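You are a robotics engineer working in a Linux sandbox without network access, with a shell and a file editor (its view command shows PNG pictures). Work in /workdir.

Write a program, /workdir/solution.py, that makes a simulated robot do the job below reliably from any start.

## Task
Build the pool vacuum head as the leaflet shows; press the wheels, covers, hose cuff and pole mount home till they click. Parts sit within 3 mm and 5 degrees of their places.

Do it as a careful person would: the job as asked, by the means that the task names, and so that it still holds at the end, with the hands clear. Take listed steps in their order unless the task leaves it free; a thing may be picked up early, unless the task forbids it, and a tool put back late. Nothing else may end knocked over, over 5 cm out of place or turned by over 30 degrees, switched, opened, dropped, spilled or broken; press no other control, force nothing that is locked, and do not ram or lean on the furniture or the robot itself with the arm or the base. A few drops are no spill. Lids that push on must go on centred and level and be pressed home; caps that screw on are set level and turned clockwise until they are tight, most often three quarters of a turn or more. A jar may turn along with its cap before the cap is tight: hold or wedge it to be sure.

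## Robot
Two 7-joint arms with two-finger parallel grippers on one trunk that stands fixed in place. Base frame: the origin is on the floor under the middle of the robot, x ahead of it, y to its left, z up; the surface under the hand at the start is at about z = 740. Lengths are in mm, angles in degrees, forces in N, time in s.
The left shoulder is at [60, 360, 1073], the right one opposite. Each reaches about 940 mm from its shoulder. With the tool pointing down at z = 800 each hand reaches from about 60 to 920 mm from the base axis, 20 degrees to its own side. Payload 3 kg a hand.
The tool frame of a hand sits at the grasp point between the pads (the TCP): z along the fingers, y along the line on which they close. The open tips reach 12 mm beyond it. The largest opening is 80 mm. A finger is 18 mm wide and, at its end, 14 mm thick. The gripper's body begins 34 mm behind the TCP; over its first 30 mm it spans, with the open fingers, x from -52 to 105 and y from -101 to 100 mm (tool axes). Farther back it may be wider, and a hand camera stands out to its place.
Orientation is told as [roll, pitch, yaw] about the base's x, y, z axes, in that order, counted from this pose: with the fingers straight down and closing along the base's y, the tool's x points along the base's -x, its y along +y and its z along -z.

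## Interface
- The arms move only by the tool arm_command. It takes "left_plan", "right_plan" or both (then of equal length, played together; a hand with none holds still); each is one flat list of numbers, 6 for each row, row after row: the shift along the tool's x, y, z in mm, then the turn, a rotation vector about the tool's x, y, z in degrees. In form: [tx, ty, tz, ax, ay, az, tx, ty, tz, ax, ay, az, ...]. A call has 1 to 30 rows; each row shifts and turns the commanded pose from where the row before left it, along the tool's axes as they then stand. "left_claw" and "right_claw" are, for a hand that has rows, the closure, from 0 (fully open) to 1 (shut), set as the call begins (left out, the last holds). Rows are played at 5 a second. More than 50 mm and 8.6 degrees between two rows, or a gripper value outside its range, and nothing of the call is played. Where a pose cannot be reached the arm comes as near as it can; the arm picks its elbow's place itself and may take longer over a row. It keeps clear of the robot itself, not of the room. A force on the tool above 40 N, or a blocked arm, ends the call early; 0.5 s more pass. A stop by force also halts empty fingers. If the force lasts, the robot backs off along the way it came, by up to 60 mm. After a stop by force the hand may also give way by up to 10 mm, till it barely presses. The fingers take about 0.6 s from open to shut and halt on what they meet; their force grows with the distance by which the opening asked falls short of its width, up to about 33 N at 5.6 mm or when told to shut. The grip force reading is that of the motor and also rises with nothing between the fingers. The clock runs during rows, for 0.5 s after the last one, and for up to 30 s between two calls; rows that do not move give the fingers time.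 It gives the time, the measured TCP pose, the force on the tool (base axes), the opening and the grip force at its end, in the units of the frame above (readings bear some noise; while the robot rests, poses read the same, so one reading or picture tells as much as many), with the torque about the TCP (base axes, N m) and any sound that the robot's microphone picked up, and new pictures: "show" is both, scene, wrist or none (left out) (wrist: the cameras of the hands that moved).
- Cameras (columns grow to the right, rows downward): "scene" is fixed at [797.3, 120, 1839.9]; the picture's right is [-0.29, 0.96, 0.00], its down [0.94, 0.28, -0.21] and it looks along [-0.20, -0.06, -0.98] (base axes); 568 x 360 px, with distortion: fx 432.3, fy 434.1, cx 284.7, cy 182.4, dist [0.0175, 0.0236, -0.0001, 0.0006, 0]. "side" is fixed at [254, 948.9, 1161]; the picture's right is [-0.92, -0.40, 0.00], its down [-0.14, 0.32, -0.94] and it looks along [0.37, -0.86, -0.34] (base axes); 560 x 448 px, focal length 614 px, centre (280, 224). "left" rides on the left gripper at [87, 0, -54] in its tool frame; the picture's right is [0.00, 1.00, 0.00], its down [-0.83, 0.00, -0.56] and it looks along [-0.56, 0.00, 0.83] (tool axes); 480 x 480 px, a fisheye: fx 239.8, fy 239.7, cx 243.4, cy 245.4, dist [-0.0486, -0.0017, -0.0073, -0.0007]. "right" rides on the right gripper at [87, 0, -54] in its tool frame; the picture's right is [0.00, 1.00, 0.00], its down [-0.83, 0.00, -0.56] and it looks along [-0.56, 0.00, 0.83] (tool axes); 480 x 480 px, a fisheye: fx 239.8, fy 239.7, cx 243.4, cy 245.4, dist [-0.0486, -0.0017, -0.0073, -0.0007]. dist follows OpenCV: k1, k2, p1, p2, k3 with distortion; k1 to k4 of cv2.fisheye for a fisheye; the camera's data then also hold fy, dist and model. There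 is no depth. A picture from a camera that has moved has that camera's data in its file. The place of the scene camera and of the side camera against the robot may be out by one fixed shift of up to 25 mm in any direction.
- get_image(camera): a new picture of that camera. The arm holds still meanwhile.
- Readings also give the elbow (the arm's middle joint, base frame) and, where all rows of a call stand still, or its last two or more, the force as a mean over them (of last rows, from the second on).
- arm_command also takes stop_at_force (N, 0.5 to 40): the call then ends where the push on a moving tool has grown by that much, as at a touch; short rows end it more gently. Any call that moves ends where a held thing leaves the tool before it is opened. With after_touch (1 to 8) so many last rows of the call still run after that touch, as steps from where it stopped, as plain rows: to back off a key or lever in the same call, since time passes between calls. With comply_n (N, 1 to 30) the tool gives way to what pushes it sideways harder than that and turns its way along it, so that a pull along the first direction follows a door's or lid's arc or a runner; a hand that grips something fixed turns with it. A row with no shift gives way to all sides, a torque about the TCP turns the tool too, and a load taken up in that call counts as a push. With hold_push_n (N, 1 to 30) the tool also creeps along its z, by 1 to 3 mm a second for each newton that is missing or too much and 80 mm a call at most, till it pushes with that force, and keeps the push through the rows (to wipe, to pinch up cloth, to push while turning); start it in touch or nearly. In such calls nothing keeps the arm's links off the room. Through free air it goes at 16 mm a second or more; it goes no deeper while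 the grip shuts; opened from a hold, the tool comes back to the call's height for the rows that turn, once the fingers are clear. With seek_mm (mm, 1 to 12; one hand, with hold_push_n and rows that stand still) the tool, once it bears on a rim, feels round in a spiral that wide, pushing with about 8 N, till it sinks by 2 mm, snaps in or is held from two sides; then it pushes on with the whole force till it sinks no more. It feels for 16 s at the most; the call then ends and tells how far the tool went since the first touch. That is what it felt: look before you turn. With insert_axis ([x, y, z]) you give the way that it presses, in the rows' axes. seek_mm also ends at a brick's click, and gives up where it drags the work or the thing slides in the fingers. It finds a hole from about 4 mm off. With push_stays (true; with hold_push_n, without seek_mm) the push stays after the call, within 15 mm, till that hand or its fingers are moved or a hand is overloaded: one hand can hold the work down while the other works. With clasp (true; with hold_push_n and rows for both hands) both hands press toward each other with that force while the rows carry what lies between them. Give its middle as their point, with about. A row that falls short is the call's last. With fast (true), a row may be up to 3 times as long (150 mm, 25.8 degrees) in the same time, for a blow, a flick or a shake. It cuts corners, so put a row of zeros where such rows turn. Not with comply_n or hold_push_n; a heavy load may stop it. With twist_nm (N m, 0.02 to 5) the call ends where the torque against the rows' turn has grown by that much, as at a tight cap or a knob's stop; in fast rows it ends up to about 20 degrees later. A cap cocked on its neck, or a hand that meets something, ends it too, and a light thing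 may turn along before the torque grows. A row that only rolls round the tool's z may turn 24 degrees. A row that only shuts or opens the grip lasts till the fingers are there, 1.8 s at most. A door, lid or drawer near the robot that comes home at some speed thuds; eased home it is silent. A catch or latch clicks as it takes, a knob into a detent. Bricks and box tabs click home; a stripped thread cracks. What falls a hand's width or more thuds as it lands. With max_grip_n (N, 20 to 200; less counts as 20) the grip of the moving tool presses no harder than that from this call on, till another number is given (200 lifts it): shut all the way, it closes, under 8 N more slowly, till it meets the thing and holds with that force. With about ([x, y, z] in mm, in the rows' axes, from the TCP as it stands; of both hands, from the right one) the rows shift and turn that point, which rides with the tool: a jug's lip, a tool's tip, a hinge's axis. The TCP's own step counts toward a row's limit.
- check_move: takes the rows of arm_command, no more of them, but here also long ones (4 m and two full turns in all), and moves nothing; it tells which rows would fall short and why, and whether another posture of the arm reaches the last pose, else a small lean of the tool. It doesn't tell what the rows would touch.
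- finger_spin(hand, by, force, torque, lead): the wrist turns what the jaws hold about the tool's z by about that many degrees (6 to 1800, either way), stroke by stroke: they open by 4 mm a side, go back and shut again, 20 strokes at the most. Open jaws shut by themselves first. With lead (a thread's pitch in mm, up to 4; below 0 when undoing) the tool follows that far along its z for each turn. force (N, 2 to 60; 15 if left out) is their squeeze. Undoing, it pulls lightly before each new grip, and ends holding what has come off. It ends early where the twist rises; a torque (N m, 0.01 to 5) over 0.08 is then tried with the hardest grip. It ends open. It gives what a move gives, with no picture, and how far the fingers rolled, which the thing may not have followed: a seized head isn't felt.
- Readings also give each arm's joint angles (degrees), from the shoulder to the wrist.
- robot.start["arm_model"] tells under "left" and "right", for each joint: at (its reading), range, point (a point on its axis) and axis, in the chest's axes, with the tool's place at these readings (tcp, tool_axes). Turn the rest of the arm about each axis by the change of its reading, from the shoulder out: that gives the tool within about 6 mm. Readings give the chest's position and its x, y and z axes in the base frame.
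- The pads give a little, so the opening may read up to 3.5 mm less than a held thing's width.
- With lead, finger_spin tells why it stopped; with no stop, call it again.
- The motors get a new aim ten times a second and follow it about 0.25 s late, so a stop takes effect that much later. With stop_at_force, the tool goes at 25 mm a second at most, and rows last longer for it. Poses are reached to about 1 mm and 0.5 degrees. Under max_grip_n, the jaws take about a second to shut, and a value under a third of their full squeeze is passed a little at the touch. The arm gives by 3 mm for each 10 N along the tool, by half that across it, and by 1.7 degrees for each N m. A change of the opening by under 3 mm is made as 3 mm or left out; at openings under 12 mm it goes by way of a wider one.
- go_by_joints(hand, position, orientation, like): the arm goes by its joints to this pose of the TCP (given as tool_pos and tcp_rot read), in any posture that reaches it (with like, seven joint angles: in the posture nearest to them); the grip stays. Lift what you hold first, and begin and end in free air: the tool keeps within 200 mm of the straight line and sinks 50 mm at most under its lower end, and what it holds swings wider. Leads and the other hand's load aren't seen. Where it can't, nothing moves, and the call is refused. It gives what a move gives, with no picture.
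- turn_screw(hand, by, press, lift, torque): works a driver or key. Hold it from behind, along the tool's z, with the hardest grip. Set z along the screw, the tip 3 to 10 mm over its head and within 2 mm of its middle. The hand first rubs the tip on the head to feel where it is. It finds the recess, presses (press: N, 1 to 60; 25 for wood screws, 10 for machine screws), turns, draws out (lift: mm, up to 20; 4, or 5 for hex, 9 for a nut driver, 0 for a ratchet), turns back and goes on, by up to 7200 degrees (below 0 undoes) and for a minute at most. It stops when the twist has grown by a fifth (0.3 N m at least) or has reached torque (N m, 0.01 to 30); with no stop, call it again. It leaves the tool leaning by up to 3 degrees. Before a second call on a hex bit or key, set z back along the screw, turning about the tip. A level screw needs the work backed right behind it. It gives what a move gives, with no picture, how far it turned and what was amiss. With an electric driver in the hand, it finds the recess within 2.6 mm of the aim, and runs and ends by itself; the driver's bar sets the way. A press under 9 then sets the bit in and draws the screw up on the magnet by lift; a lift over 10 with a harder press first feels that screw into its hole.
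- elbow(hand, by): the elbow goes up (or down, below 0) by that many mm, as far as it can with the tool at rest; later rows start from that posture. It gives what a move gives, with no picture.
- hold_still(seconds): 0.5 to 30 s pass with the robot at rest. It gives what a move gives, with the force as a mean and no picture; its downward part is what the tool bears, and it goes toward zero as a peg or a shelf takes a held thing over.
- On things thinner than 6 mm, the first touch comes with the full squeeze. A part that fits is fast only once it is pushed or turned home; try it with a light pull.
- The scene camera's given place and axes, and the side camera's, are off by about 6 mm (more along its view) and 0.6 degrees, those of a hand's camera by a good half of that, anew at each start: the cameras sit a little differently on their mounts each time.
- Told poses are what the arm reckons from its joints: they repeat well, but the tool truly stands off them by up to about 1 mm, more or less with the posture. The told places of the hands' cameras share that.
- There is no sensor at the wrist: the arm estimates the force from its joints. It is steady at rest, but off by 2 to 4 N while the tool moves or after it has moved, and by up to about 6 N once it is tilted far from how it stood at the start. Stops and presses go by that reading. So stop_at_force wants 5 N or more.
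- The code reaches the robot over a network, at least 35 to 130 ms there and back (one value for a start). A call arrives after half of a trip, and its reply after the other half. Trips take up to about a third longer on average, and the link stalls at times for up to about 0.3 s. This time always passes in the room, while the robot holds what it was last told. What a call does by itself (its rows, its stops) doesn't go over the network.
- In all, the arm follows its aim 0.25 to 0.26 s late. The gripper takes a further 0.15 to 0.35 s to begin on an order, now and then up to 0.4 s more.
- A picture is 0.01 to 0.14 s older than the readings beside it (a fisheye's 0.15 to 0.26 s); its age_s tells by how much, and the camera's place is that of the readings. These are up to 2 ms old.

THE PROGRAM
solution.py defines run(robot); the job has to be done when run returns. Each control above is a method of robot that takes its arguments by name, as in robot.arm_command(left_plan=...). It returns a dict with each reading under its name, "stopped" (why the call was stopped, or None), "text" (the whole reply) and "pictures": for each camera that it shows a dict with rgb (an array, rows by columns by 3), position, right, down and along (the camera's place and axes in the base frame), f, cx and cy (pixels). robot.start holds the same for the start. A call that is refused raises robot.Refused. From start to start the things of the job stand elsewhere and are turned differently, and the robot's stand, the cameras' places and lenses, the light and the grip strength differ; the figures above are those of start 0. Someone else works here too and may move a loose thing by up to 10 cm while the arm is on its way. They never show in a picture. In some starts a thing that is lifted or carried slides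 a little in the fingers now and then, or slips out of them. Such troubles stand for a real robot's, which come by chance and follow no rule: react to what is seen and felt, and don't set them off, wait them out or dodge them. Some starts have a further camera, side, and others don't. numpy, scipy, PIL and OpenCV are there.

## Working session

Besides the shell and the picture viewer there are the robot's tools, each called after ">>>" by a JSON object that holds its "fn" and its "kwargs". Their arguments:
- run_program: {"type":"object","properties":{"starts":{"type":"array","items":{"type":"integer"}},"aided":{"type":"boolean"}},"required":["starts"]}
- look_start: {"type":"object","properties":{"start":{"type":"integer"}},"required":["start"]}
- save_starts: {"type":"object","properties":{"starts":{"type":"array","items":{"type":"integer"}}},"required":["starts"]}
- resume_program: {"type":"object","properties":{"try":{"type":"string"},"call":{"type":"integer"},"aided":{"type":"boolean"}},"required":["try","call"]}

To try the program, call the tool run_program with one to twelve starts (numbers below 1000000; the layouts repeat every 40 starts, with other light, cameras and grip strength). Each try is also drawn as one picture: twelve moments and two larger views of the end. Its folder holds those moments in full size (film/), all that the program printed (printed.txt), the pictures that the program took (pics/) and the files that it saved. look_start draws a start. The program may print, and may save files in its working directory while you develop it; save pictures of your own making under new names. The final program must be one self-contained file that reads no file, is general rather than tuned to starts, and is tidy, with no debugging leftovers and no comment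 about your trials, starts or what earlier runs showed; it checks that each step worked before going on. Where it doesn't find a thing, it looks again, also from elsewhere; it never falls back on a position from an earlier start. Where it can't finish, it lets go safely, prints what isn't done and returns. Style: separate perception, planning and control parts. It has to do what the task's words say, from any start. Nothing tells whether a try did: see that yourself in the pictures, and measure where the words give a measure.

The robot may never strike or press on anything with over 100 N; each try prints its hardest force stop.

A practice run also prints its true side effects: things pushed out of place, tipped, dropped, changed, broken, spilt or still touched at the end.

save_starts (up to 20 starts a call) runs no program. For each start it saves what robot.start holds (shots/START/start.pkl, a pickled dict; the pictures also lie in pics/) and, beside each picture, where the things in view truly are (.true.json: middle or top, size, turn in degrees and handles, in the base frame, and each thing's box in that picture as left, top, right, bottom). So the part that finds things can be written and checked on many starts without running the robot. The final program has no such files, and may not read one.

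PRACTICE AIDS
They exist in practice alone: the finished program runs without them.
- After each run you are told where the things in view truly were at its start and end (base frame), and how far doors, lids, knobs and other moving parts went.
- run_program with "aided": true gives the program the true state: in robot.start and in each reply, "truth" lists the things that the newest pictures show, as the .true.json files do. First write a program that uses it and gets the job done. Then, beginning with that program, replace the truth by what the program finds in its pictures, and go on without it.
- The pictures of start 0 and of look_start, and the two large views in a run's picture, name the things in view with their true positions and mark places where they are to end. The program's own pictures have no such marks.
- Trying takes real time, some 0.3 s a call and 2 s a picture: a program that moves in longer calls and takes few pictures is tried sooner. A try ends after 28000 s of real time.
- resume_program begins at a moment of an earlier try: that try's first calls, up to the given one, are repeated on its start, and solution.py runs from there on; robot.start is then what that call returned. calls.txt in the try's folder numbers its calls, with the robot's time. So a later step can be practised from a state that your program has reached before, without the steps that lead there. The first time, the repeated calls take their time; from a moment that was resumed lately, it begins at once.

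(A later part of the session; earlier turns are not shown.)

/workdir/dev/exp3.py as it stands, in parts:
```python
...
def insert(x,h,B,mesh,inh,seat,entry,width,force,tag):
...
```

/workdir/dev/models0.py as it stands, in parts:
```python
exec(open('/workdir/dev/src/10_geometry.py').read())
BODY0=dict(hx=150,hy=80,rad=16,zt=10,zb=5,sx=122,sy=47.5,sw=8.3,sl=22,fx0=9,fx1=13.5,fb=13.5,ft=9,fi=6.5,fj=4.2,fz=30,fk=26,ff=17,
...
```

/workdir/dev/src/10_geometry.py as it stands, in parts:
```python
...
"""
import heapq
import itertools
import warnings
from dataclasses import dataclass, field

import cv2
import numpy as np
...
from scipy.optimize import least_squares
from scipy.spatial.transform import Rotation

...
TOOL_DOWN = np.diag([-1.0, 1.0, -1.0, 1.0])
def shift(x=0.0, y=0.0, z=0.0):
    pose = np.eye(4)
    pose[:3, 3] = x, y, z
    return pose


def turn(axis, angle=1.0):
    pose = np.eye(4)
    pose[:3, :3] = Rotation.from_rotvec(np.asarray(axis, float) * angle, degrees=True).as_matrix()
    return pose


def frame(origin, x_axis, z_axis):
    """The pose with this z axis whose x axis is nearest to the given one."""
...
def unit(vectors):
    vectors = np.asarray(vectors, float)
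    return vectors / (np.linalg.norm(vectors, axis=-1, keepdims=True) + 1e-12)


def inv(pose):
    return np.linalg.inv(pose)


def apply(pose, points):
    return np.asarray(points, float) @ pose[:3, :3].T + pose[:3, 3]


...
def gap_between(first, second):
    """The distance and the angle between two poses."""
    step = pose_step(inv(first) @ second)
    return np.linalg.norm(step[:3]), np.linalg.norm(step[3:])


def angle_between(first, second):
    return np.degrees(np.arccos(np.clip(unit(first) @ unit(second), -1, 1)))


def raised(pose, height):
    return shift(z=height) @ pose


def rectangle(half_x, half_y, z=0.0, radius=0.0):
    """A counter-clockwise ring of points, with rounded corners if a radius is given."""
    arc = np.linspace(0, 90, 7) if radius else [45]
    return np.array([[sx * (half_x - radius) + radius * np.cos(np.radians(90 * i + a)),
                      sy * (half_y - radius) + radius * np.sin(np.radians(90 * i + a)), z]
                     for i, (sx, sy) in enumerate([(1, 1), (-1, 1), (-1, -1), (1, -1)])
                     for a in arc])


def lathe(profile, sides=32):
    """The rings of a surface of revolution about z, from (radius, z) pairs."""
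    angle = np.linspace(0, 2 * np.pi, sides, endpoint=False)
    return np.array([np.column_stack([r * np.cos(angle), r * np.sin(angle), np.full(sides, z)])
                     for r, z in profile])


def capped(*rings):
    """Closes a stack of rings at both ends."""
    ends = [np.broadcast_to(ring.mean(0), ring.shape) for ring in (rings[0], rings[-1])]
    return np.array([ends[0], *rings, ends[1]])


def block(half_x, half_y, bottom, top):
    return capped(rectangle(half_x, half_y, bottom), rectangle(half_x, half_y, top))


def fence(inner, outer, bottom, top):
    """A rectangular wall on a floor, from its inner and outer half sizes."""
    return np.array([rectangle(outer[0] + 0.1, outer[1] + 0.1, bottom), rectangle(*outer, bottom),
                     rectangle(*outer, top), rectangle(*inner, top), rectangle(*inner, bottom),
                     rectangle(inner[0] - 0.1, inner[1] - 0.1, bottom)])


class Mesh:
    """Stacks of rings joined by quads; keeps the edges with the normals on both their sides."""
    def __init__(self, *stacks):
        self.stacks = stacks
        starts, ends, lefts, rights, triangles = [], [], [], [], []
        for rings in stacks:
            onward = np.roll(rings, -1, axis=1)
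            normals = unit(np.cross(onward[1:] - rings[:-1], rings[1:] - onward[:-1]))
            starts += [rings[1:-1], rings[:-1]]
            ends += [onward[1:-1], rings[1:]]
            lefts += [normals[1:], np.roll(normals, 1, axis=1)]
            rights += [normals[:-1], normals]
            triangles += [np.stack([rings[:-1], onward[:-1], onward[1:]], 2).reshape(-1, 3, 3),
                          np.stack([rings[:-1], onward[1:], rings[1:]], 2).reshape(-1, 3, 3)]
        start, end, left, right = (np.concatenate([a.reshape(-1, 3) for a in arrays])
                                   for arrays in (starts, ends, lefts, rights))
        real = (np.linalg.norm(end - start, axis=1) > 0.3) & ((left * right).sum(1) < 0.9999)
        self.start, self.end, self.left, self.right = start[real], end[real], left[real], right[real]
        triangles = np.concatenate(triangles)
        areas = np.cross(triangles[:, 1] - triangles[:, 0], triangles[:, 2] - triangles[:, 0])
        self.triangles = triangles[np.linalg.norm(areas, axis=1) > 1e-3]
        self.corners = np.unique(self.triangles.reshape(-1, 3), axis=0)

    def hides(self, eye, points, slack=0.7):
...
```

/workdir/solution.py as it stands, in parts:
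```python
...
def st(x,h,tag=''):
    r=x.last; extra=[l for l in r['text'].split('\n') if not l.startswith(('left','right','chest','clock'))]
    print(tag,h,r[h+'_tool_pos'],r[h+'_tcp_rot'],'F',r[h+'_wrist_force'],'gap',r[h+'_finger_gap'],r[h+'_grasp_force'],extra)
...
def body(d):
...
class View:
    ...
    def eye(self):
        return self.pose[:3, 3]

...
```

```bash
cd /workdir/dev; python3 - <<'E'
s=open('src/10_geometry.py').read()
s=s.replace('''def fence(inner''','''def bevelled_block(half_x, half_y, bottom, top, bevel):
    def ring(inset, z, corner):
        a, b = half_x - inset, half_y - inset
        return np.array([[sx * x, sy * y, z] for sx, sy in ((1, 1), (-1, 1), (-1, -1), (1, -1))
                         for x, y in [(a, b - corner), (a - corner, b)][::sx * sy]])
    return capped(ring(bevel, bottom, 0.01), ring(0, bottom + bevel, bevel),
                  ring(0, top - bevel, bevel), ring(bevel, top, 0.01))


def fence(inner''')
s=s.replace('''        self.triangles = triangles[np.linalg.norm(areas, axis=1) > 1e-3]
        self.corners = np.unique(self.triangles.reshape(-1, 3), axis=0)
''','''        real = np.linalg.norm(areas, axis=1) > 1e-3
        self.triangles, self.normals = triangles[real], unit(areas[real])
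        self.corners = np.unique(self.triangles.reshape(-1, 3), axis=0)
        self.radius = np.linalg.norm(self.corners, axis=1).max()

    @cached_property
    def surface(self):
        """Points spread evenly over the surface, and the normal at each."""
        pitch = max(2.0, self.radius / 55)
        points, normals = [], []
        for triangle, normal in zip(self.triangles, self.normals):
            steps = int(np.linalg.norm(triangle - triangle[[1, 2, 0]], axis=1).max() / pitch) + 1
            i, j = np.triu_indices(steps + 1)
            points.append(np.column_stack([i, j - i, steps - j]) / steps @ triangle)
            normals.append(np.broadcast_to(normal, points[-1].shape))
        points, normals = np.concatenate(points), np.concatenate(normals)
        first = np.unique(np.rint(points / pitch), axis=0, return_index=True)[1]
        return points[first], normals[first]
''')
s=s.replace("from dataclasses import dataclass, field\n","from dataclasses import dataclass, field\nfrom functools import cached_property, lru_cache\n").replace("import heapq\n","")
s=s.replace('''def raised(pose, height):
    return shift(z=height) @ pose
''','''def raised(pose, height):
    return shift(z=height) @ pose


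def backed(tool, distance):
    """A tool pose drawn back along its fingers."""
    return tool @ shift(z=-distance)


def swing(source, target):
    """The least turn that takes one direction into another."""
    axis = np.cross(unit(source), unit(target))
    return turn(unit(axis) if np.linalg.norm(axis) > 1e-9 else X, angle_between(source, target))
''')
open('src/10_geometry.py','w').write(s)
E
cat > src/20_models.py <<'E'


# ======================================================================================
# Models of the things and of the hand
# ======================================================================================

TABLE = 740.0
BENCH = (290.0, 1040.0, -660.0, 680.0)  # where things are looked for: x from, to, y from, to
PLATE = 13.0                            # the top of the body's plate, above the table
FORKS = [(x, y) for x in (-122.1, 122.1) for y in (-46.1, 46.1)]
POCKETS = [(x, y) for x in (-68.1, 68.1) for y in (-33.8, 33.8)]
PORT, SOCKET = (0.0, -26.2), (0.0, 42.6)
OTHER = {"left": "right", "right": "left"}


@dataclass(eq=False)
class Grasp:
    """The tool's pose in a part's frame, and the part's width between the pads."""
    pose: np.ndarray
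    width: float
    cost: float = 0.0


@dataclass(eq=False)
class Kind:
    """A kind of thing: its looks, how it lies and is held, and where it goes on the body."""
    name: str
    colour: str
    mesh: Mesh
    turns: list                                  # the turns that leave it as it is
    ups: list                                    # its directions that point up at rest, the usual first
    grasps: list = field(default_factory=list)
    seats: list = field(default_factory=list)    # its places in the body's frame
    entry: float = 0.0                           # how far above its seat it can first meet the body
    clicks: bool = False

    @property
    def is_round(self):
        return len(self.turns) > 4

    def resting(self, up):
        """Its pose on a floor at z = 0 with this direction pointing up."""
        pose = swing(up, Z)
        return raised(pose, -apply(pose, self.mesh.corners)[:, 2].min())

    def nearest_twin(self, pose, model):
        """Of the poses that look the same as this one, the one most like the model."""
        twin = max((pose @ one for one in self.turns), key=lambda p: (p * model)[:3, :3].sum())
        if self.is_round:
            twin[:3, :3] = swing(model[:3, 2], twin[:3, 2])[:3, :3] @ model[:3, :3]
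        return twin


@dataclass(eq=False)
class Thing:
    kind: Kind
    pose: np.ndarray
    seat: int = None


def grasps(point, approach, closing, width, cost=0.0, pitches=(0,)):
    """Grasps both ways round and pitched about the closing line, all with the tips equally deep."""
    straight = frame(point, np.cross(closing, approach), approach)
    found = []
    for flip, pitch in itertools.product((0, 180), pitches):
        tips = 12 * np.cos(np.radians(pitch)) + 9 * abs(np.sin(np.radians(pitch)))
        pose = backed(straight @ turn(Z, flip), tips - 12) @ turn(Y, pitch)
        found.append(Grasp(pose, width, cost + (pitch / 20) ** 2))
    return found


def body_mesh():
    stacks = [capped(rectangle(150.2, 80.2, 8.3, 16), rectangle(150.2, 80.2, PLATE, 16))]
    slot = np.array([rectangle(8.3, 22.2, PLATE + 0.01), rectangle(8.2, 22.1, PLATE + 0.01),
                     rectangle(8.2, 22.1, PLATE - 0.2)])
    prong = np.array([[4.3, PLATE, 0], [13, PLATE, 0], [8.9, 30, 0], [6.1, 30, 0], [4.3, 26.3, 0]])
    for place in FORKS:
        stacks.append(apply(shift(*place), slot))
        for side in (-10.9, 10.9):
            cheek = shift(*place) @ shift(x=side)
            stacks.append(apply(cheek, block(2.6, 4.5, PLATE, 18.9)))
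            stacks += [apply(cheek @ frame((0, 0, 0), way * Y, way * X),
                             capped(prong - 2.6 * Z, prong + 2.6 * Z)) for way in (1, -1)]
    for x, y in POCKETS:
        stacks.append(apply(shift(x, y), fence((10, 31.1), (12.6, 33.7), PLATE, 18.85)[2:]))
        if y > 0:
            stacks.append(apply(shift(x), fence((12, 67), (12.6, 67.5), PLATE, 18.85)[:4]))
    ring = [(20.4, PLATE), (20.3, PLATE), (20.3, 24.8), (16.75, 24.8), (16.75, PLATE)]
    stacks.append(apply(shift(*PORT), lathe(ring)))
    stacks.append(apply(shift(*SOCKET), fence((20.6, 15), (23.2, 17.8), PLATE, 21.9)))
    return Mesh(*stacks)


def holder_mesh():
    cheek = capped(rectangle(2.5, 15, 6), rectangle(2.5, 10, 37))
    return Mesh(block(58, 64, 0, 6), *[apply(shift(x, y), cheek)
                                       for x in (-41, -19, 19, 41) for y in (-34, 34)])


def leaflet_mesh():
    section = np.array([[-96.5, 0, 0], [96.5, 0, 0], [28, 265, 0]])
    return Mesh(apply(frame((0, 0, 0), Y, X), capped(section - 210 * Z, section + 210 * Z)))


def wheel_mesh():
    half = [(21.5, 6.0), (20.5, 6.9), (16.9, 6.9), (16.9, 3.4), (3.1, 3.4), (3.1, 14.3), (0, 14.3)]
    return Mesh(lathe([(r, -z) for r, z in half[::-1]] + half))


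def cover_mesh():
    hollow = [rectangle(0, 0, 7.7), rectangle(13.9, 68.6, 7.7), rectangle(13.9, 68.6, -10.2)]
    shell = [rectangle(16.4, 71.2, -10.2), rectangle(16.3, 71.1, 9.4), rectangle(15.5, 70.3, 10.2)]
    return Mesh(np.array(hollow + shell + [rectangle(0, 0, 10.2)]))


def cuff_mesh():
    return Mesh(lathe([(13.9, -12), (13.9, -29.6), (14.6, -29.6), (16.05, -28), (16.05, -17),
                       (21.6, -17), (21.6, -11.5), (19.2, -11.5), (18.1, 29.3), (15.5, 29.3),
                       (15.5, -12)]))


def pole_mount_mesh():
    ears = [apply(shift(x), block(2, 8.1, -37.7, -15)) for x in (-15.7, 15.7)]
    tube = lathe([(12.3, -37.7), (12.3, -10.4), (13.8, -10.4), (13.75, 49.6), (11, 49.6), (11, 20)])
    return Mesh(bevelled_block(19.8, 12.95, -50, -37.7, 0.65), tube, *ears)


SAME = [np.eye(4)]
HALF_TURN = [np.eye(4), turn(Z, 180)]
ROUND = [turn(Z, angle) for angle in range(0, 360, 15)]
PITCHES = (0, -15, 15, -30, 30)

BODY = Kind("body", "blue", body_mesh(), SAME, [Z])
HOLDER = Kind("wheel holder", "brown", holder_mesh(), HALF_TURN, [Z])
LEAFLET = Kind("leaflet", "paper", leaflet_mesh(), SAME, [Z])
WHEEL = Kind(
    "wheel", "white", wheel_mesh(), ROUND + [one @ turn(X, 180) for one in ROUND],
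    ups=[Z, unit([0.41, 0, 1]), X],
    grasps=(grasps((0, 0, 3.5), -Z, Y, 43, pitches=PITCHES) + grasps((22, 0, 0), -X, Z, 13.5)
            + grasps((4, 0, 0), -X, Y, 43, cost=4)),
    seats=[frame((x, y, 22), -Z, X) for x, y in FORKS], entry=28.5, clicks=True)
WEIGHT = Kind(
    "weight", "grey", Mesh(bevelled_block(8.9, 30.05, -8.2, 8.2, 1.1)),
    HALF_TURN + [turn(X, 180), turn(Y, 180)], ups=[Z, X],
    grasps=(grasps((0, 0, 11.5), -Z, X, 18, pitches=PITCHES)
            + grasps((0, 0, 7), -Z, X, 18, cost=0.5, pitches=PITCHES)
            + grasps((6, 0, 0), -X, Z, 16, cost=1, pitches=PITCHES)
            + grasps((6, 0, 0), -X, Y, 60, cost=1, pitches=PITCHES)
            + grasps((0, 0, 7), -Z, Y, 60, cost=3, pitches=PITCHES)),
    seats=[shift(x, y, PLATE + 8.1) for x, y in POCKETS], entry=5.9)
COVER = Kind(
    "cover", "yellow", cover_mesh(), HALF_TURN, ups=[Z, -Z, X],
    grasps=(grasps((0, 0, 8), -Z, X, 33, pitches=PITCHES)
            + grasps((0, 45, 8), -Z, X, 33, cost=3, pitches=PITCHES)
            + grasps((0, 30, -6), Z, X, 33, cost=1, pitches=PITCHES)
            + grasps((2, 62, 0), -X, Z, 20.5, cost=2, pitches=PITCHES)),
    seats=[shift(x, 0, PLATE + 10.2) for x, y in POCKETS if y > 0], entry=16.3, clicks=True)
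CUFF = Kind(
    "hose cuff", "white", cuff_mesh(), ROUND, ups=[unit([1, 0, -0.07]), Z, -Z],
    grasps=(grasps((0, 0, 24), -Z, Y, 37, pitches=(0, -15, 15))
            + grasps((0, 0, -1.5), -X, Y, 38, pitches=PITCHES)
            + grasps((0, 0, 23), -X, Y, 36.5, cost=1, pitches=PITCHES)
            + grasps((0, 0, -30.5), Z, Y, 32, cost=2)
            + grasps((12, 0, 0), -X, Z, 59, cost=4)),
    seats=[shift(*PORT, 41.8)], entry=12.6, clicks=True)
POLE_MOUNT = Kind(
    "pole mount", "black", pole_mount_mesh(), HALF_TURN, ups=[unit([0, 1, 0.015]), X, Z],
    grasps=(grasps((0, 0, 45), -Z, X, 27.5, pitches=(0, -15, 15))
            + [one for roll in range(0, 180, 15) for z, cost in ((2, 0), (40, 1.5))
               for one in grasps((0, 0, z), apply(turn(Z, roll), -Y), apply(turn(Z, roll), X), 27.5,
                                 cost + (roll > 0), PITCHES if roll % 90 == 0 else (0,))]),
    seats=[shift(*SOCKET, PLATE + 50)], entry=8.9, clicks=True)
LEAFLET_ORDER = [WHEEL, WEIGHT, COVER, CUFF, POLE_MOUNT]


def hand_boxes(gap):
    """The hand as boxes in the tool's frame, each as its lowest and its highest corner."""
    boxes = [[(-21, -104, -62), (21, 104, -34)], [(-32, -104, -102), (32, 104, -62)],
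             [(-52, -17, -77), (0, 17, -41)], [(-47, -47, -260), (47, 47, -102)],
             [(-70, -75, -145), (0, 75, -106)], [(25, -6, -96), (80, 6, -66)],
             [(72, -18, -79), (108, 18, -54)], [(84, -18, -54), (103, 18, -43)]]
    for half, thick, back, front in ((9, 14.5, 2, 12), (9.5, 20, -8, 2), (10.5, 27, -34, -8)):
        boxes += [[(-half, gap / 2, back), (half, gap / 2 + thick, front)],
                  [(-half, -gap / 2 - thick, back), (half, -gap / 2, front)]]
    return np.array(boxes, float)


def boxes_mesh(boxes):
    return Mesh(*[block(*(high - low)[:2] / 2, low[2], high[2]) + (low + high) / 2 * [1, 1, 0]
                  for low, high in boxes])


@lru_cache(maxsize=None)
def hand_outline(gap):
    """Points along all the edges of the hand's boxes."""
    mesh = boxes_mesh(hand_boxes(gap))
    return np.concatenate([np.linspace(a, b, int(np.linalg.norm(b - a) / 7) + 2)
                           for a, b in zip(mesh.start, mesh.end)])


def own_hand_mesh(gap):
    """What a hand's camera has of its own hand in sight, a little oversize."""
    boxes = hand_boxes(gap)[[0, 1, -6, -5, -4, -3, -2, -1]]
    return boxes_mesh(boxes + [[-1, 0, 0], [1, 0, 1]])
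E
cat > src/40_planning.py <<'E'


# ======================================================================================
# Planning
# ======================================================================================

PLAY = 12.0        # the jaws open this much wider than what they take
GATE = 75.0        # straight approaches begin this far out
BERTH = 14.0       # free moves keep this far from everything
MOST_LEAN = 42.0   # of the tool from the vertical, near the table


def about(axis, angles):
    return Rotation.from_rotvec(np.multiply.outer(np.nan_to_num(angles), axis)).as_matrix()


class Arm:
    """Kinematics of one arm. A posture is its seven joint angles."""

    UPPER, FORE, HAND = np.array([[82.5, 0, 316], [-82.5, 0, 384], [-88, 0, 207]])
    RADII = np.array([85, 80, 80, 80, 75, 75, 80, 85, 62.0])

    def __init__(self, model, chest):
        self.shoulder = np.add(chest, model["point"][0])
        self.limits = np.array(model["range"], float)
        self.signs = np.where(np.arange(7) % 2, 1.0, np.sign(model["axis"][0][2]))
        side = np.sign(self.shoulder[1])
        self.parked = self.posture(shift(330, 520 * side, TABLE + 290) @ turn(Z, 30 * side) @ TOOL_DOWN)[0]

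    def forward(self, postures):
        """The tool's poses, and the middles of balls (RADII) that fill the links."""
        q = np.radians(np.atleast_2d(postures) * self.signs).T
        upper = about(Z, q[0]) @ about(Y, q[1]) @ about(Z, q[2])
        fore = upper @ about(Y, q[3])
        hand = fore @ about(Z, q[4]) @ about(Y, q[5])
        elbow = self.shoulder + upper @ self.UPPER
        wrist = elbow + fore @ self.FORE
        tools = np.tile(np.eye(4), (len(wrist), 1, 1))
        tools[:, :3, :3], tools[:, :3, 3] = hand @ about(Z, q[6]), wrist + hand @ self.HAND
        balls = [self.shoulder + share * (elbow - self.shoulder) for share in (0, 0.35, 0.7, 1)]
        balls += [wrist - share * fore[..., 2] for share in (290, 190, 95, 0)]
        return tools, np.stack(balls + [wrist + hand @ (self.HAND * X)], 1)

    def postures(self, tool):
        """All postures with the tool at this pose, in closed form for each angle of the last joint."""
        q7 = np.radians(np.arange(*self.limits[6], 1.5)) * self.signs[6]
        hand = tool[:3, :3] @ about(Z, -q7)
        back = np.einsum("nji,nj->ni", hand, self.shoulder - tool[:3, 3] + hand @ self.HAND)
        upper, fore = np.linalg.norm(self.UPPER), np.linalg.norm(self.FORE)
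        bend = ((back ** 2).sum(1) - upper ** 2 - fore ** 2) / (2 * upper * fore)
        q4 = (np.arccos(np.clip(bend, -1, 1)) + np.arctan2(*self.UPPER[::2]) - np.arctan2(*self.FORE[::2]))
        seen = -self.FORE - about(Y, -q4) @ self.UPPER
        slant = seen[:, 2] / np.hypot(back[:, 0], back[:, 2])
        real = (np.abs(bend) < 1) & (np.abs(slant) < 1)
        if not real.any():
            return np.zeros((0, 7))
        q4, q7, hand, back, seen, slant = (v[real] for v in (q4, q7, hand, back, seen, slant))
        found = []
        for wrist in (1, -1):
            q6 = wrist * np.arccos(slant) - np.arctan2(back[:, 0], back[:, 2])
            bent = np.einsum("nij,nj->ni", about(Y, q6), back)
            q5 = np.arctan2(0, seen[:, 0]) - np.arctan2(bent[:, 1], bent[:, 0])
            m = hand @ about(Y, -q6) @ about(Z, -q5) @ about(Y, -q4)
            found += [np.column_stack([np.arctan2(s * m[:, 1, 2], s * m[:, 0, 2]),
                                       s * np.arccos(np.clip(m[:, 2, 2], -1, 1)),
                                       np.arctan2(s * m[:, 2, 1], -s * m[:, 2, 0]), q4, q5, q6, q7])
                      for s in (1, -1)]
        low, high = self.limits.T
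        found = (np.degrees(np.vstack(found)) * self.signs - low) % 360 + low
        return found[((found > low + 4) & (found < high - 4)).all(1)]

    def strain(self, postures):
        """Grows near the joints' limits, near full stretch and away from elbow up."""
        room = np.minimum(postures - self.limits[:, 0], self.limits[:, 1] - postures)
        return ((np.maximum(0, 28 - room) ** 2).sum(-1) / 120
                + (np.maximum(0, 62 - postures[..., 3]) / 14) ** 2
                + ((postures[..., [0, 2, 4]] / [70, 55, 90]) ** 2).sum(-1))

    def posture(self, tool, like=None):
        """The easiest posture for a tool pose and its strain; (None, inf) if out of reach."""
        found = self.postures(tool)
        if not len(found):
            return None, np.inf
        strain = self.strain(found)
        best = (strain if like is None else strain + (((found - like) / 12) ** 2).sum(1)).argmin()
        return found[best], strain[best]


def box_distance(boxes, points):
    """The least distance from any of the points to any of the boxes; below zero inside."""
    if not len(points):
        return np.inf
    out = np.maximum(boxes[:, None, 0] - points, points - boxes[:, None, 1])
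    return (np.sqrt((np.maximum(out, 0) ** 2).sum(2)) + np.minimum(out.max(2), 0)).min()


class Obstacles:
    """The table and the surfaces of some things, to measure a hand's distance from."""

    def __init__(self, things):
        self.points = np.concatenate([np.zeros((0, 3))] + [
            apply(thing.pose, thing.kind.mesh.surface[0]) for thing in things])
        self.tree = cKDTree(self.points)

    def distance(self, tool, boxes, limit):
        """From boxes that ride with the tool to the nearest thing or the table, up to the limit."""
        middles, halves = boxes.mean(1), (boxes[:, 1] - boxes[:, 0]) / 2
        least = min(limit, (apply(tool, middles)[:, 2] - halves @ np.abs(tool[2, :3])).min() - TABLE)
        back, radii = inv(tool), np.linalg.norm(halves, axis=1) + limit
        for box, near in zip(boxes, self.tree.query_ball_point(apply(tool, middles), radii)):
            least = min(least, box_distance(box[None], apply(back, self.points[near])))
        return least

    def ball_distance(self, balls):
        """From the balls of an arm's links to the nearest thing or the table."""
        nearest = self.tree.query(balls, distance_upper_bound=150)[0]
        return (np.minimum(nearest, balls[..., 2] - TABLE) - Arm.RADII).min()


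def load_boxes(kind, grip, gap):
    """The boxes of a hand, with one more round the part that it holds."""
    corners = apply(inv(grip), kind.mesh.corners)
    return np.concatenate([hand_boxes(gap), [[corners.min(0), corners.max(0)]]])


def jaw_gap(grasp):
    return min(80.0, grasp.width + PLAY)


def lean_of(tool):
    return angle_between(tool[:3, 2], -Z)


@dataclass
class Choice:
    """One way to do a step: the hand, the tool's pose, the grasp, and what all the rest costs."""
    cost: float = np.inf
    hand: str = None
    tool: np.ndarray = None
    grasp: Grasp = None
    seat: int = None


def cheapest(choices):
    return min(choices, key=lambda choice: choice.cost, default=Choice())


class PartPlanner:
    """Finds the way of one part to a free seat: pick, hand over or set down, and insert."""

    HANDOVER, DETOUR = 6.0, 25.0

    def __init__(self, arms, scene, thing):
        self.arms, self.scene, self.thing, self.kind = arms, scene, thing, thing.kind
        self.obstacles = Obstacles(scene.besides(thing))
        self.insertion = lru_cache(maxsize=None)(self.insertion)
        self.exchange = lru_cache(maxsize=None)(self.exchange)
        self.handover = lru_cache(maxsize=None)(self.handover)

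    def reach_cost(self, hand, tool, gate, gap, least):
        """The cost of coming straight from the gate to a tool pose; inf if it is blocked."""
        if lean_of(tool) > MOST_LEAN:
            return np.inf
        arm, boxes = self.arms[hand], hand_boxes(gap)
        posture, strain = arm.posture(tool)
        if posture is None:
            return np.inf
        room = 6.0
        for share in (0, 0.2, 0.45, 0.7, 1):
            room = min(room, self.obstacles.distance(shift(*share * (gate - tool)[:3, 3]) @ tool, boxes, 6))
            if room < least:
                return np.inf
        outer = arm.posture(gate, posture)[0]
        if outer is None or np.abs(outer - posture).max() > 45:
            return np.inf
        if self.obstacles.ball_distance(arm.forward([posture, outer])[1]) < BERTH:
            return np.inf
        return strain + (lean_of(tool) / 20) ** 2 + 2 / max(room, 0.5)

    def insertion(self, hand, grasp, seats=None):
        """The best free seat for the part as this hand holds it."""
        choices = []
        for seat in seats or self.scene.free_seats(self.kind):
            for twin in self.kind.turns:
                tool = self.scene.body.pose @ self.kind.seats[seat] @ twin @ grasp.pose
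                if lean_of(tool) < 20 and grasp.width < 40:
                    cost = self.reach_cost(hand, tool, raised(tool, GATE), grasp.width + 8, 0.3)
                    choices.append(Choice(cost, hand, tool, grasp, seat))
        return cheapest(choices)

    def exchange(self, given, taken):
        """The best pose, in the part's frame, for a second hand to take it in this grasp."""
        boxes, outline = hand_boxes(jaw_gap(given)), hand_outline(jaw_gap(taken))
        choices = []
        for twin in self.kind.turns:
            tool = twin @ taken.pose
            between = angle_between(given.pose[:3, 2], tool[:3, 2])
            room = 7.0 if between > 75 else 0.0
            for giver, taker in ((0, 0), (0, 15), (15, 0), (0, 35), (35, 0)):
                if room > 2:
                    seen = inv(backed(given.pose, giver)) @ backed(tool, taker)
                    room = min(room, box_distance(boxes, apply(seen, outline)))
            if room > 2:
                choices.append(Choice(8 / room + ((between - 100) / 60) ** 2, tool=tool))
        return cheapest(choices)

    def handover(self, hand, grasp, depth=2):
        """The best grasp for the other hand to take the part in, on its way to a seat."""
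        best, taker = Choice(), OTHER[hand]
        for taken in sorted(self.kind.grasps, key=lambda one: one.cost):
            rest = self.HANDOVER + taken.cost
            if rest >= best.cost:
                break
            onward = self.insertion(taker, taken).cost
            if depth > 1 and onward > self.HANDOVER and taken.cost < 1.6:
                onward = min(onward, self.handover(taker, taken, depth - 1).cost)
            if rest + onward < best.cost:
                meeting = self.exchange(grasp, taken)
                best = cheapest([best, Choice(rest + onward + meeting.cost, taker, meeting.tool, taken)])
        return best

    def onward_cost(self, hand, grasp):
        direct = self.insertion(hand, grasp).cost
        return direct if direct < self.HANDOVER else min(direct, self.handover(hand, grasp).cost)

    def pick(self, pose, detour=DETOUR, banned=()):
        """The best pick of the part at this pose; detour is the cost of setting it down elsewhere."""
        best = Choice()
        for grasp, hand in itertools.product(sorted(self.kind.grasps, key=lambda one: one.cost), self.arms):
            tools = sorted((pose @ twin @ grasp.pose for twin in self.kind.turns), key=lean_of)
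            if grasp.cost >= best.cost or lean_of(tools[0]) > MOST_LEAN:
                continue
            reach = cheapest(
                Choice(self.reach_cost(hand, tool, backed(tool, GATE), jaw_gap(grasp), 1.2)
                       + sum(5 for h, t in banned if h == hand and max(gap_between(t, tool)) < 12), tool=tool)
                for tool in tools if grasp.cost + (lean_of(tool) / 20) ** 2 < best.cost)
            if grasp.cost + reach.cost < best.cost:
                cost = grasp.cost + reach.cost + min(self.onward_cost(hand, grasp), detour)
                best = cheapest([best, Choice(cost, hand, reach.tool, grasp)])
        return best

    def set_down(self, hand, grasp):
        """Where to lay the held part on the table so that it can be taken well from there."""
        rests = [self.kind.resting(up) @ twin for up in self.kind.ups for twin in self.kind.turns]
        rest = min(rests, key=lambda pose: lean_of(pose @ grasp.pose))
        spots = np.array([(x, y, TABLE + 12) for x in range(380, 761, 20) for y in range(-300, 361, 20)], float)
        room = np.minimum(self.obstacles.tree.query(spots)[0] - self.kind.mesh.radius, 60)
        order = np.argsort(np.linalg.norm(spots[:, :2] - (480, 0), axis=1) / 8 - room)
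        fallback, tried = Choice(), []
        for spot in spots[order][room[order] > 15]:
            if len(tried) == 8 or any(np.linalg.norm(spot - other) < 70 for other in tried):
                continue
            tried.append(spot)
            tools = [shift(*spot[:2], TABLE) @ turn(Z, yaw) @ rest @ grasp.pose for yaw in range(0, 360, 30)]
            choices = [Choice(self.reach_cost(hand, tool, raised(tool, GATE), jaw_gap(grasp), 0.5),
                              hand, tool, grasp) for tool in tools]
            for choice in sorted(choices, key=lambda one: one.cost)[:2]:
                if choice.cost < np.inf and self.pick(choice.tool @ inv(grasp.pose), np.inf).cost < self.DETOUR:
                    return choice
            fallback = cheapest([fallback] + choices)
        return fallback

    def meeting_places(self, hand, given, taken):
        """Poses of the part for a handover, the best first: low, easy for both arms, over bare table."""
        grasps = {hand: given, OTHER[hand]: taken}
        left, right = (grasps[side].pose[:3, 2] for side in ("left", "right"))
        middle = (given.pose[:3, 3] + taken.pose[:3, 3]) / 2
        down = left + right if np.linalg.norm(left + right) > 0.3 else -given.pose[:3, 0]
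        pair, found = frame(middle, right - left, down), []
        for x, y, forward in itertools.product((380, 460, 540, 620), (-120, 0, 120), (0, 25)):
            below = self.obstacles.tree.query([x, y, TABLE + 15])[0]
            for height in (110, 140, 180, 240):
                pose = shift(x, y, TABLE + height) @ turn(Y, -forward) @ frame((0, 0, 0), Y, -Z) @ inv(pair)
                cost = height / 40 + 3 * (below < 45)
                for side, grasp in grasps.items():
                    cost += self.meeting_cost(side, pose @ grasp.pose, grasp) if cost < np.inf else 0
                if cost < np.inf:
                    found.append(Choice(cost, tool=pose))
                    break
        return [choice.tool for choice in sorted(found, key=lambda one: one.cost)]

    def meeting_cost(self, hand, tool, grasp):
        arm = self.arms[hand]
        if self.obstacles.distance(tool, load_boxes(self.kind, grasp.pose, 80), 30) < BERTH + 8:
            return np.inf
        posture, strain = arm.posture(tool)
        if posture is None:
            return np.inf
        outer = arm.posture(backed(tool, GATE), posture)[0]
        if outer is None or np.abs(outer - posture).max() > 45:
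            return np.inf
        clear = self.obstacles.ball_distance(arm.forward([posture, outer])[1]) > BERTH + 8
        return strain if clear else np.inf


class PathPlanner:
    """Finds moves by the joints that keep one arm and its load off the things and the other arm."""

    def __init__(self, arm, boxes, obstacles, other_arm, other_posture, other_boxes):
        self.arm, self.boxes, self.obstacles = arm, boxes, obstacles
        tools, balls = other_arm.forward(other_posture)
        self.other_tool, self.other_balls, self.other_boxes = tools[0], balls[0], other_boxes
        self.outline = boxes_mesh(boxes).surface[0][::6]

    def room(self, posture):
        """The least distance from the arm in this posture to anything, up to twice the berth."""
        (tool,), (balls,) = self.arm.forward(posture)
        apart = np.linalg.norm(balls[:, None] - self.other_balls, axis=2) - Arm.RADII[:, None] - Arm.RADII
        outline = apply(tool, self.outline)
        to_links = np.linalg.norm(outline[:, None] - self.other_balls, axis=2) - Arm.RADII
        back = inv(self.other_tool)
        to_hand = [box_distance(self.other_boxes, apply(back, balls[i:i + 1])) - Arm.RADII[i] for i in (-3, -2, -1)]
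        return min(self.obstacles.distance(tool, self.boxes, 2 * BERTH), self.obstacles.ball_distance(balls),
                   apart.min(), to_links.min(), *to_hand, box_distance(self.other_boxes, apply(back, outline)))

    def is_clear(self, start, goal, least):
        steps = np.linspace(start, goal, int(np.abs((goal - start) * [1, 1, 1, 1, 0.5, 0.5, 0.25]).max() / 1.5) + 3)
        places = self.arm.forward(steps)[0][:, :3, 3]
        if places[:, 2].min() < min(places[0, 2], places[-1, 2]) - 35:
            return False
        order = np.argsort(np.random.default_rng(0).random(len(steps)))
        return all(self.room(steps[i]) >= least for i in order)

    def paths(self, start, goal):
        """Yields clear lists of postures that end at the goal, the shortest first."""
        least = min(BERTH, self.room(start) - 1, self.room(goal) - 1)
        if self.room(goal) < 4:
            return
        lift, random = -np.eye(7)[1], np.random.default_rng(0)
        routes = [[]] + [[start + share * (goal - start) + angle * lift for share in shares]
                         for angle in (5, 10, 18, 30) for shares in ((0.5,), (0.2, 0.8), (0, 0.5, 1))]
        routes += [[start + 12 * lift, self.arm.parked, goal + 12 * lift]]
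        routes += [[start + 8 * lift, (start + goal) / 2 + 15 * lift + random.normal(0, 22, 7), goal + 8 * lift]
                   for _ in range(40)]
        for route in routes:
            stops = [start] + [np.clip(via, self.arm.limits[:, 0] + 6, self.arm.limits[:, 1] - 6)
                               for via in route] + [goal]
            if all(self.is_clear(a, b, least) for a, b in zip(stops, stops[1:])):
                yield stops[1:]


def viewpoints(arm, obstacles, target, height, heading=0.0):
    """Tool poses that put the camera over a target, best first; heading counts from the arm's reach."""
    outward = np.degrees(np.arctan2(*(target - arm.shoulder)[1::-1]))
    found = []
    for yaw, lean, ahead in itertools.product(range(-180, 180, 30), (0, 18, 35), (50, 0)):
        tool = (shift(*target) @ turn(Z, outward) @ turn(Y, -lean) @ turn(Z, yaw) @ TOOL_DOWN
                @ shift(-ahead, 0, -height))
        posture, strain = arm.posture(tool)
        cost = strain + (lean / 18) ** 2 + (ahead == 0) + (((yaw - heading + 180) % 360 - 180) / 25) ** 2
        found.append((cost, tool, posture))
    for cost, tool, posture in sorted(found, key=lambda one: one[0]):
        if (cost < np.inf and obstacles.distance(tool, hand_boxes(80), 30) > BERTH + 10
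                and obstacles.ball_distance(arm.forward(posture)[1]) > BERTH + 10):
            yield tool
E
sed -i 's/^from scipy.spatial.transform import Rotation/from scipy.spatial import cKDTree\nfrom scipy.spatial.transform import Rotation/' src/10_geometry.py
cat > dev_survey.py <<'E'
def run(robot):
    import pickle
    log=[]; st=robot.start
    arms={h:Arm(st['arm_model'][h],st['chest position']) for h in OTHER}
    def go(h,T,q=None):
        q=arms[h].posture(T)[0] if q is None else q
        r=robot.go_by_joints(hand=h,position=T[:3,3].tolist(),orientation=Rotation.from_matrix((T@TOOL_DOWN)[:3,:3]).as_euler('xyz',degrees=True).tolist(),like=q.tolist())
        return r
    def park(h): return go(h,arms[h].forward(arms[h].parked)[0][0],arms[h].parked)
    try:
        park('right')
        for h,s in(('left',1),('right',-1)):
            for x,y in((480,120),(730,120),(730,420),(480,420)):
                go(h,shift(x,s*y,1050)@TOOL_DOWN); r=robot.arm_command(**{h+'_plan':[0.]*6},show='wrist')
                log.append((h,r))
            park(h)
    finally: pickle.dump((st,log),open('survey.pkl','wb'))
E
cat src/10_geometry.py src/20_models.py src/40_planning.py dev_survey.py > ../solution.py; cd ..; python3 - <<'E'
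import time;t=time.time()
exec(open('/workdir/solution.py').read())
import pickle; st=pickle.load(open('/workdir/shots/3/start.pkl','rb'))
arms={h:Arm(st['arm_model'][h],st['chest position']) for h in OTHER}
print(time.time()-t)
for h,a in arms.items():
    print(a.parked.round(),a.forward(st[h+'_joint angles'])[0][0][:3,3],st[h+'_tool_pos'])
    t=time.time()
    for x,y in((480,120),(730,120),(730,420),(480,420)): print(a.posture(shift(x,np.sign(a.shoulder[1])*y,1050)@TOOL_DOWN))
    print(time.time()-t)
for k in [BODY,HOLDER,LEAFLET]+LEAFLET_ORDER:
    t=time.time();print(k.name,len(k.mesh.surface[0]),len(k.mesh.triangles),len(k.grasps),round(time.time()-t,2))
E
```

```text
1.0953638553619385
[-10. -44. -21. 162. -17.  61.  13.] [653.52163093 224.72168549 999.38625813] [653.4, 224.5, 999.4]
(array([ 18.0234846 ,  -9.67603631,  11.37586239, 132.66517543,
         2.26946721,  56.84484788,  28.        ]), np.float64(0.10971120962490835))
(array([13.73385654, 31.23552366,  8.02691658, 77.54904566, -4.37875941,
       71.5154032 , 22.        ]), np.float64(0.062160371759945085))
(array([-5.50437294, 22.95142625,  0.46396351, 90.14069327, -0.19667897,
       66.9086768 , -5.        ]), np.float64(0.006259226758170466))
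(array([ -2.91372787, -20.0104027 ,  -5.00459975, 143.10543237,
        -2.04324045,  56.8513921 ,  -6.5       ]), np.float64(0.01052770119153349))
0.003305196762084961
[-10. -44. -21. 162. -17.  61.  13.] [ 515.74372202 -301.11877198 1013.52609084] [515.9, -301.8, 1013.8]
(array([ 18.0234846 ,  -9.67603631,  11.37586239, 132.66517543,
         2.26946721,  56.84484788,  28.        ]), np.float64(0.10971120962490835))
(array([13.73385654, 31.23552366,  8.02691658, 77.54904566, -4.37875941,
       71.5154032 , 22.        ]), np.float64(0.062160371759945085))
(array([-5.50437294, 22.95142625,  0.46396351, 90.14069327, -0.19667897,
       66.9086768 , -5.        ]), np.float64(0.006259226758170466))
(array([ -2.91372787, -20.0104027 ,  -5.00459975, 143.10543237,
        -2.04324045,  56.8513921 ,  -6.5       ]), np.float64(0.01052770119153349))
0.0024323463439941406
body 13408 1064 0 0.16
wheel holder 12094 144 0 0.04
leaflet 9985 12 0 0.02
wheel 1442 768 14 0.03
weight 1090 64 50 0.01
cover 5542 40 40 0.04
hose cuff 4240 640 30 0.05
pole mount 4452 416 86 0.05
```

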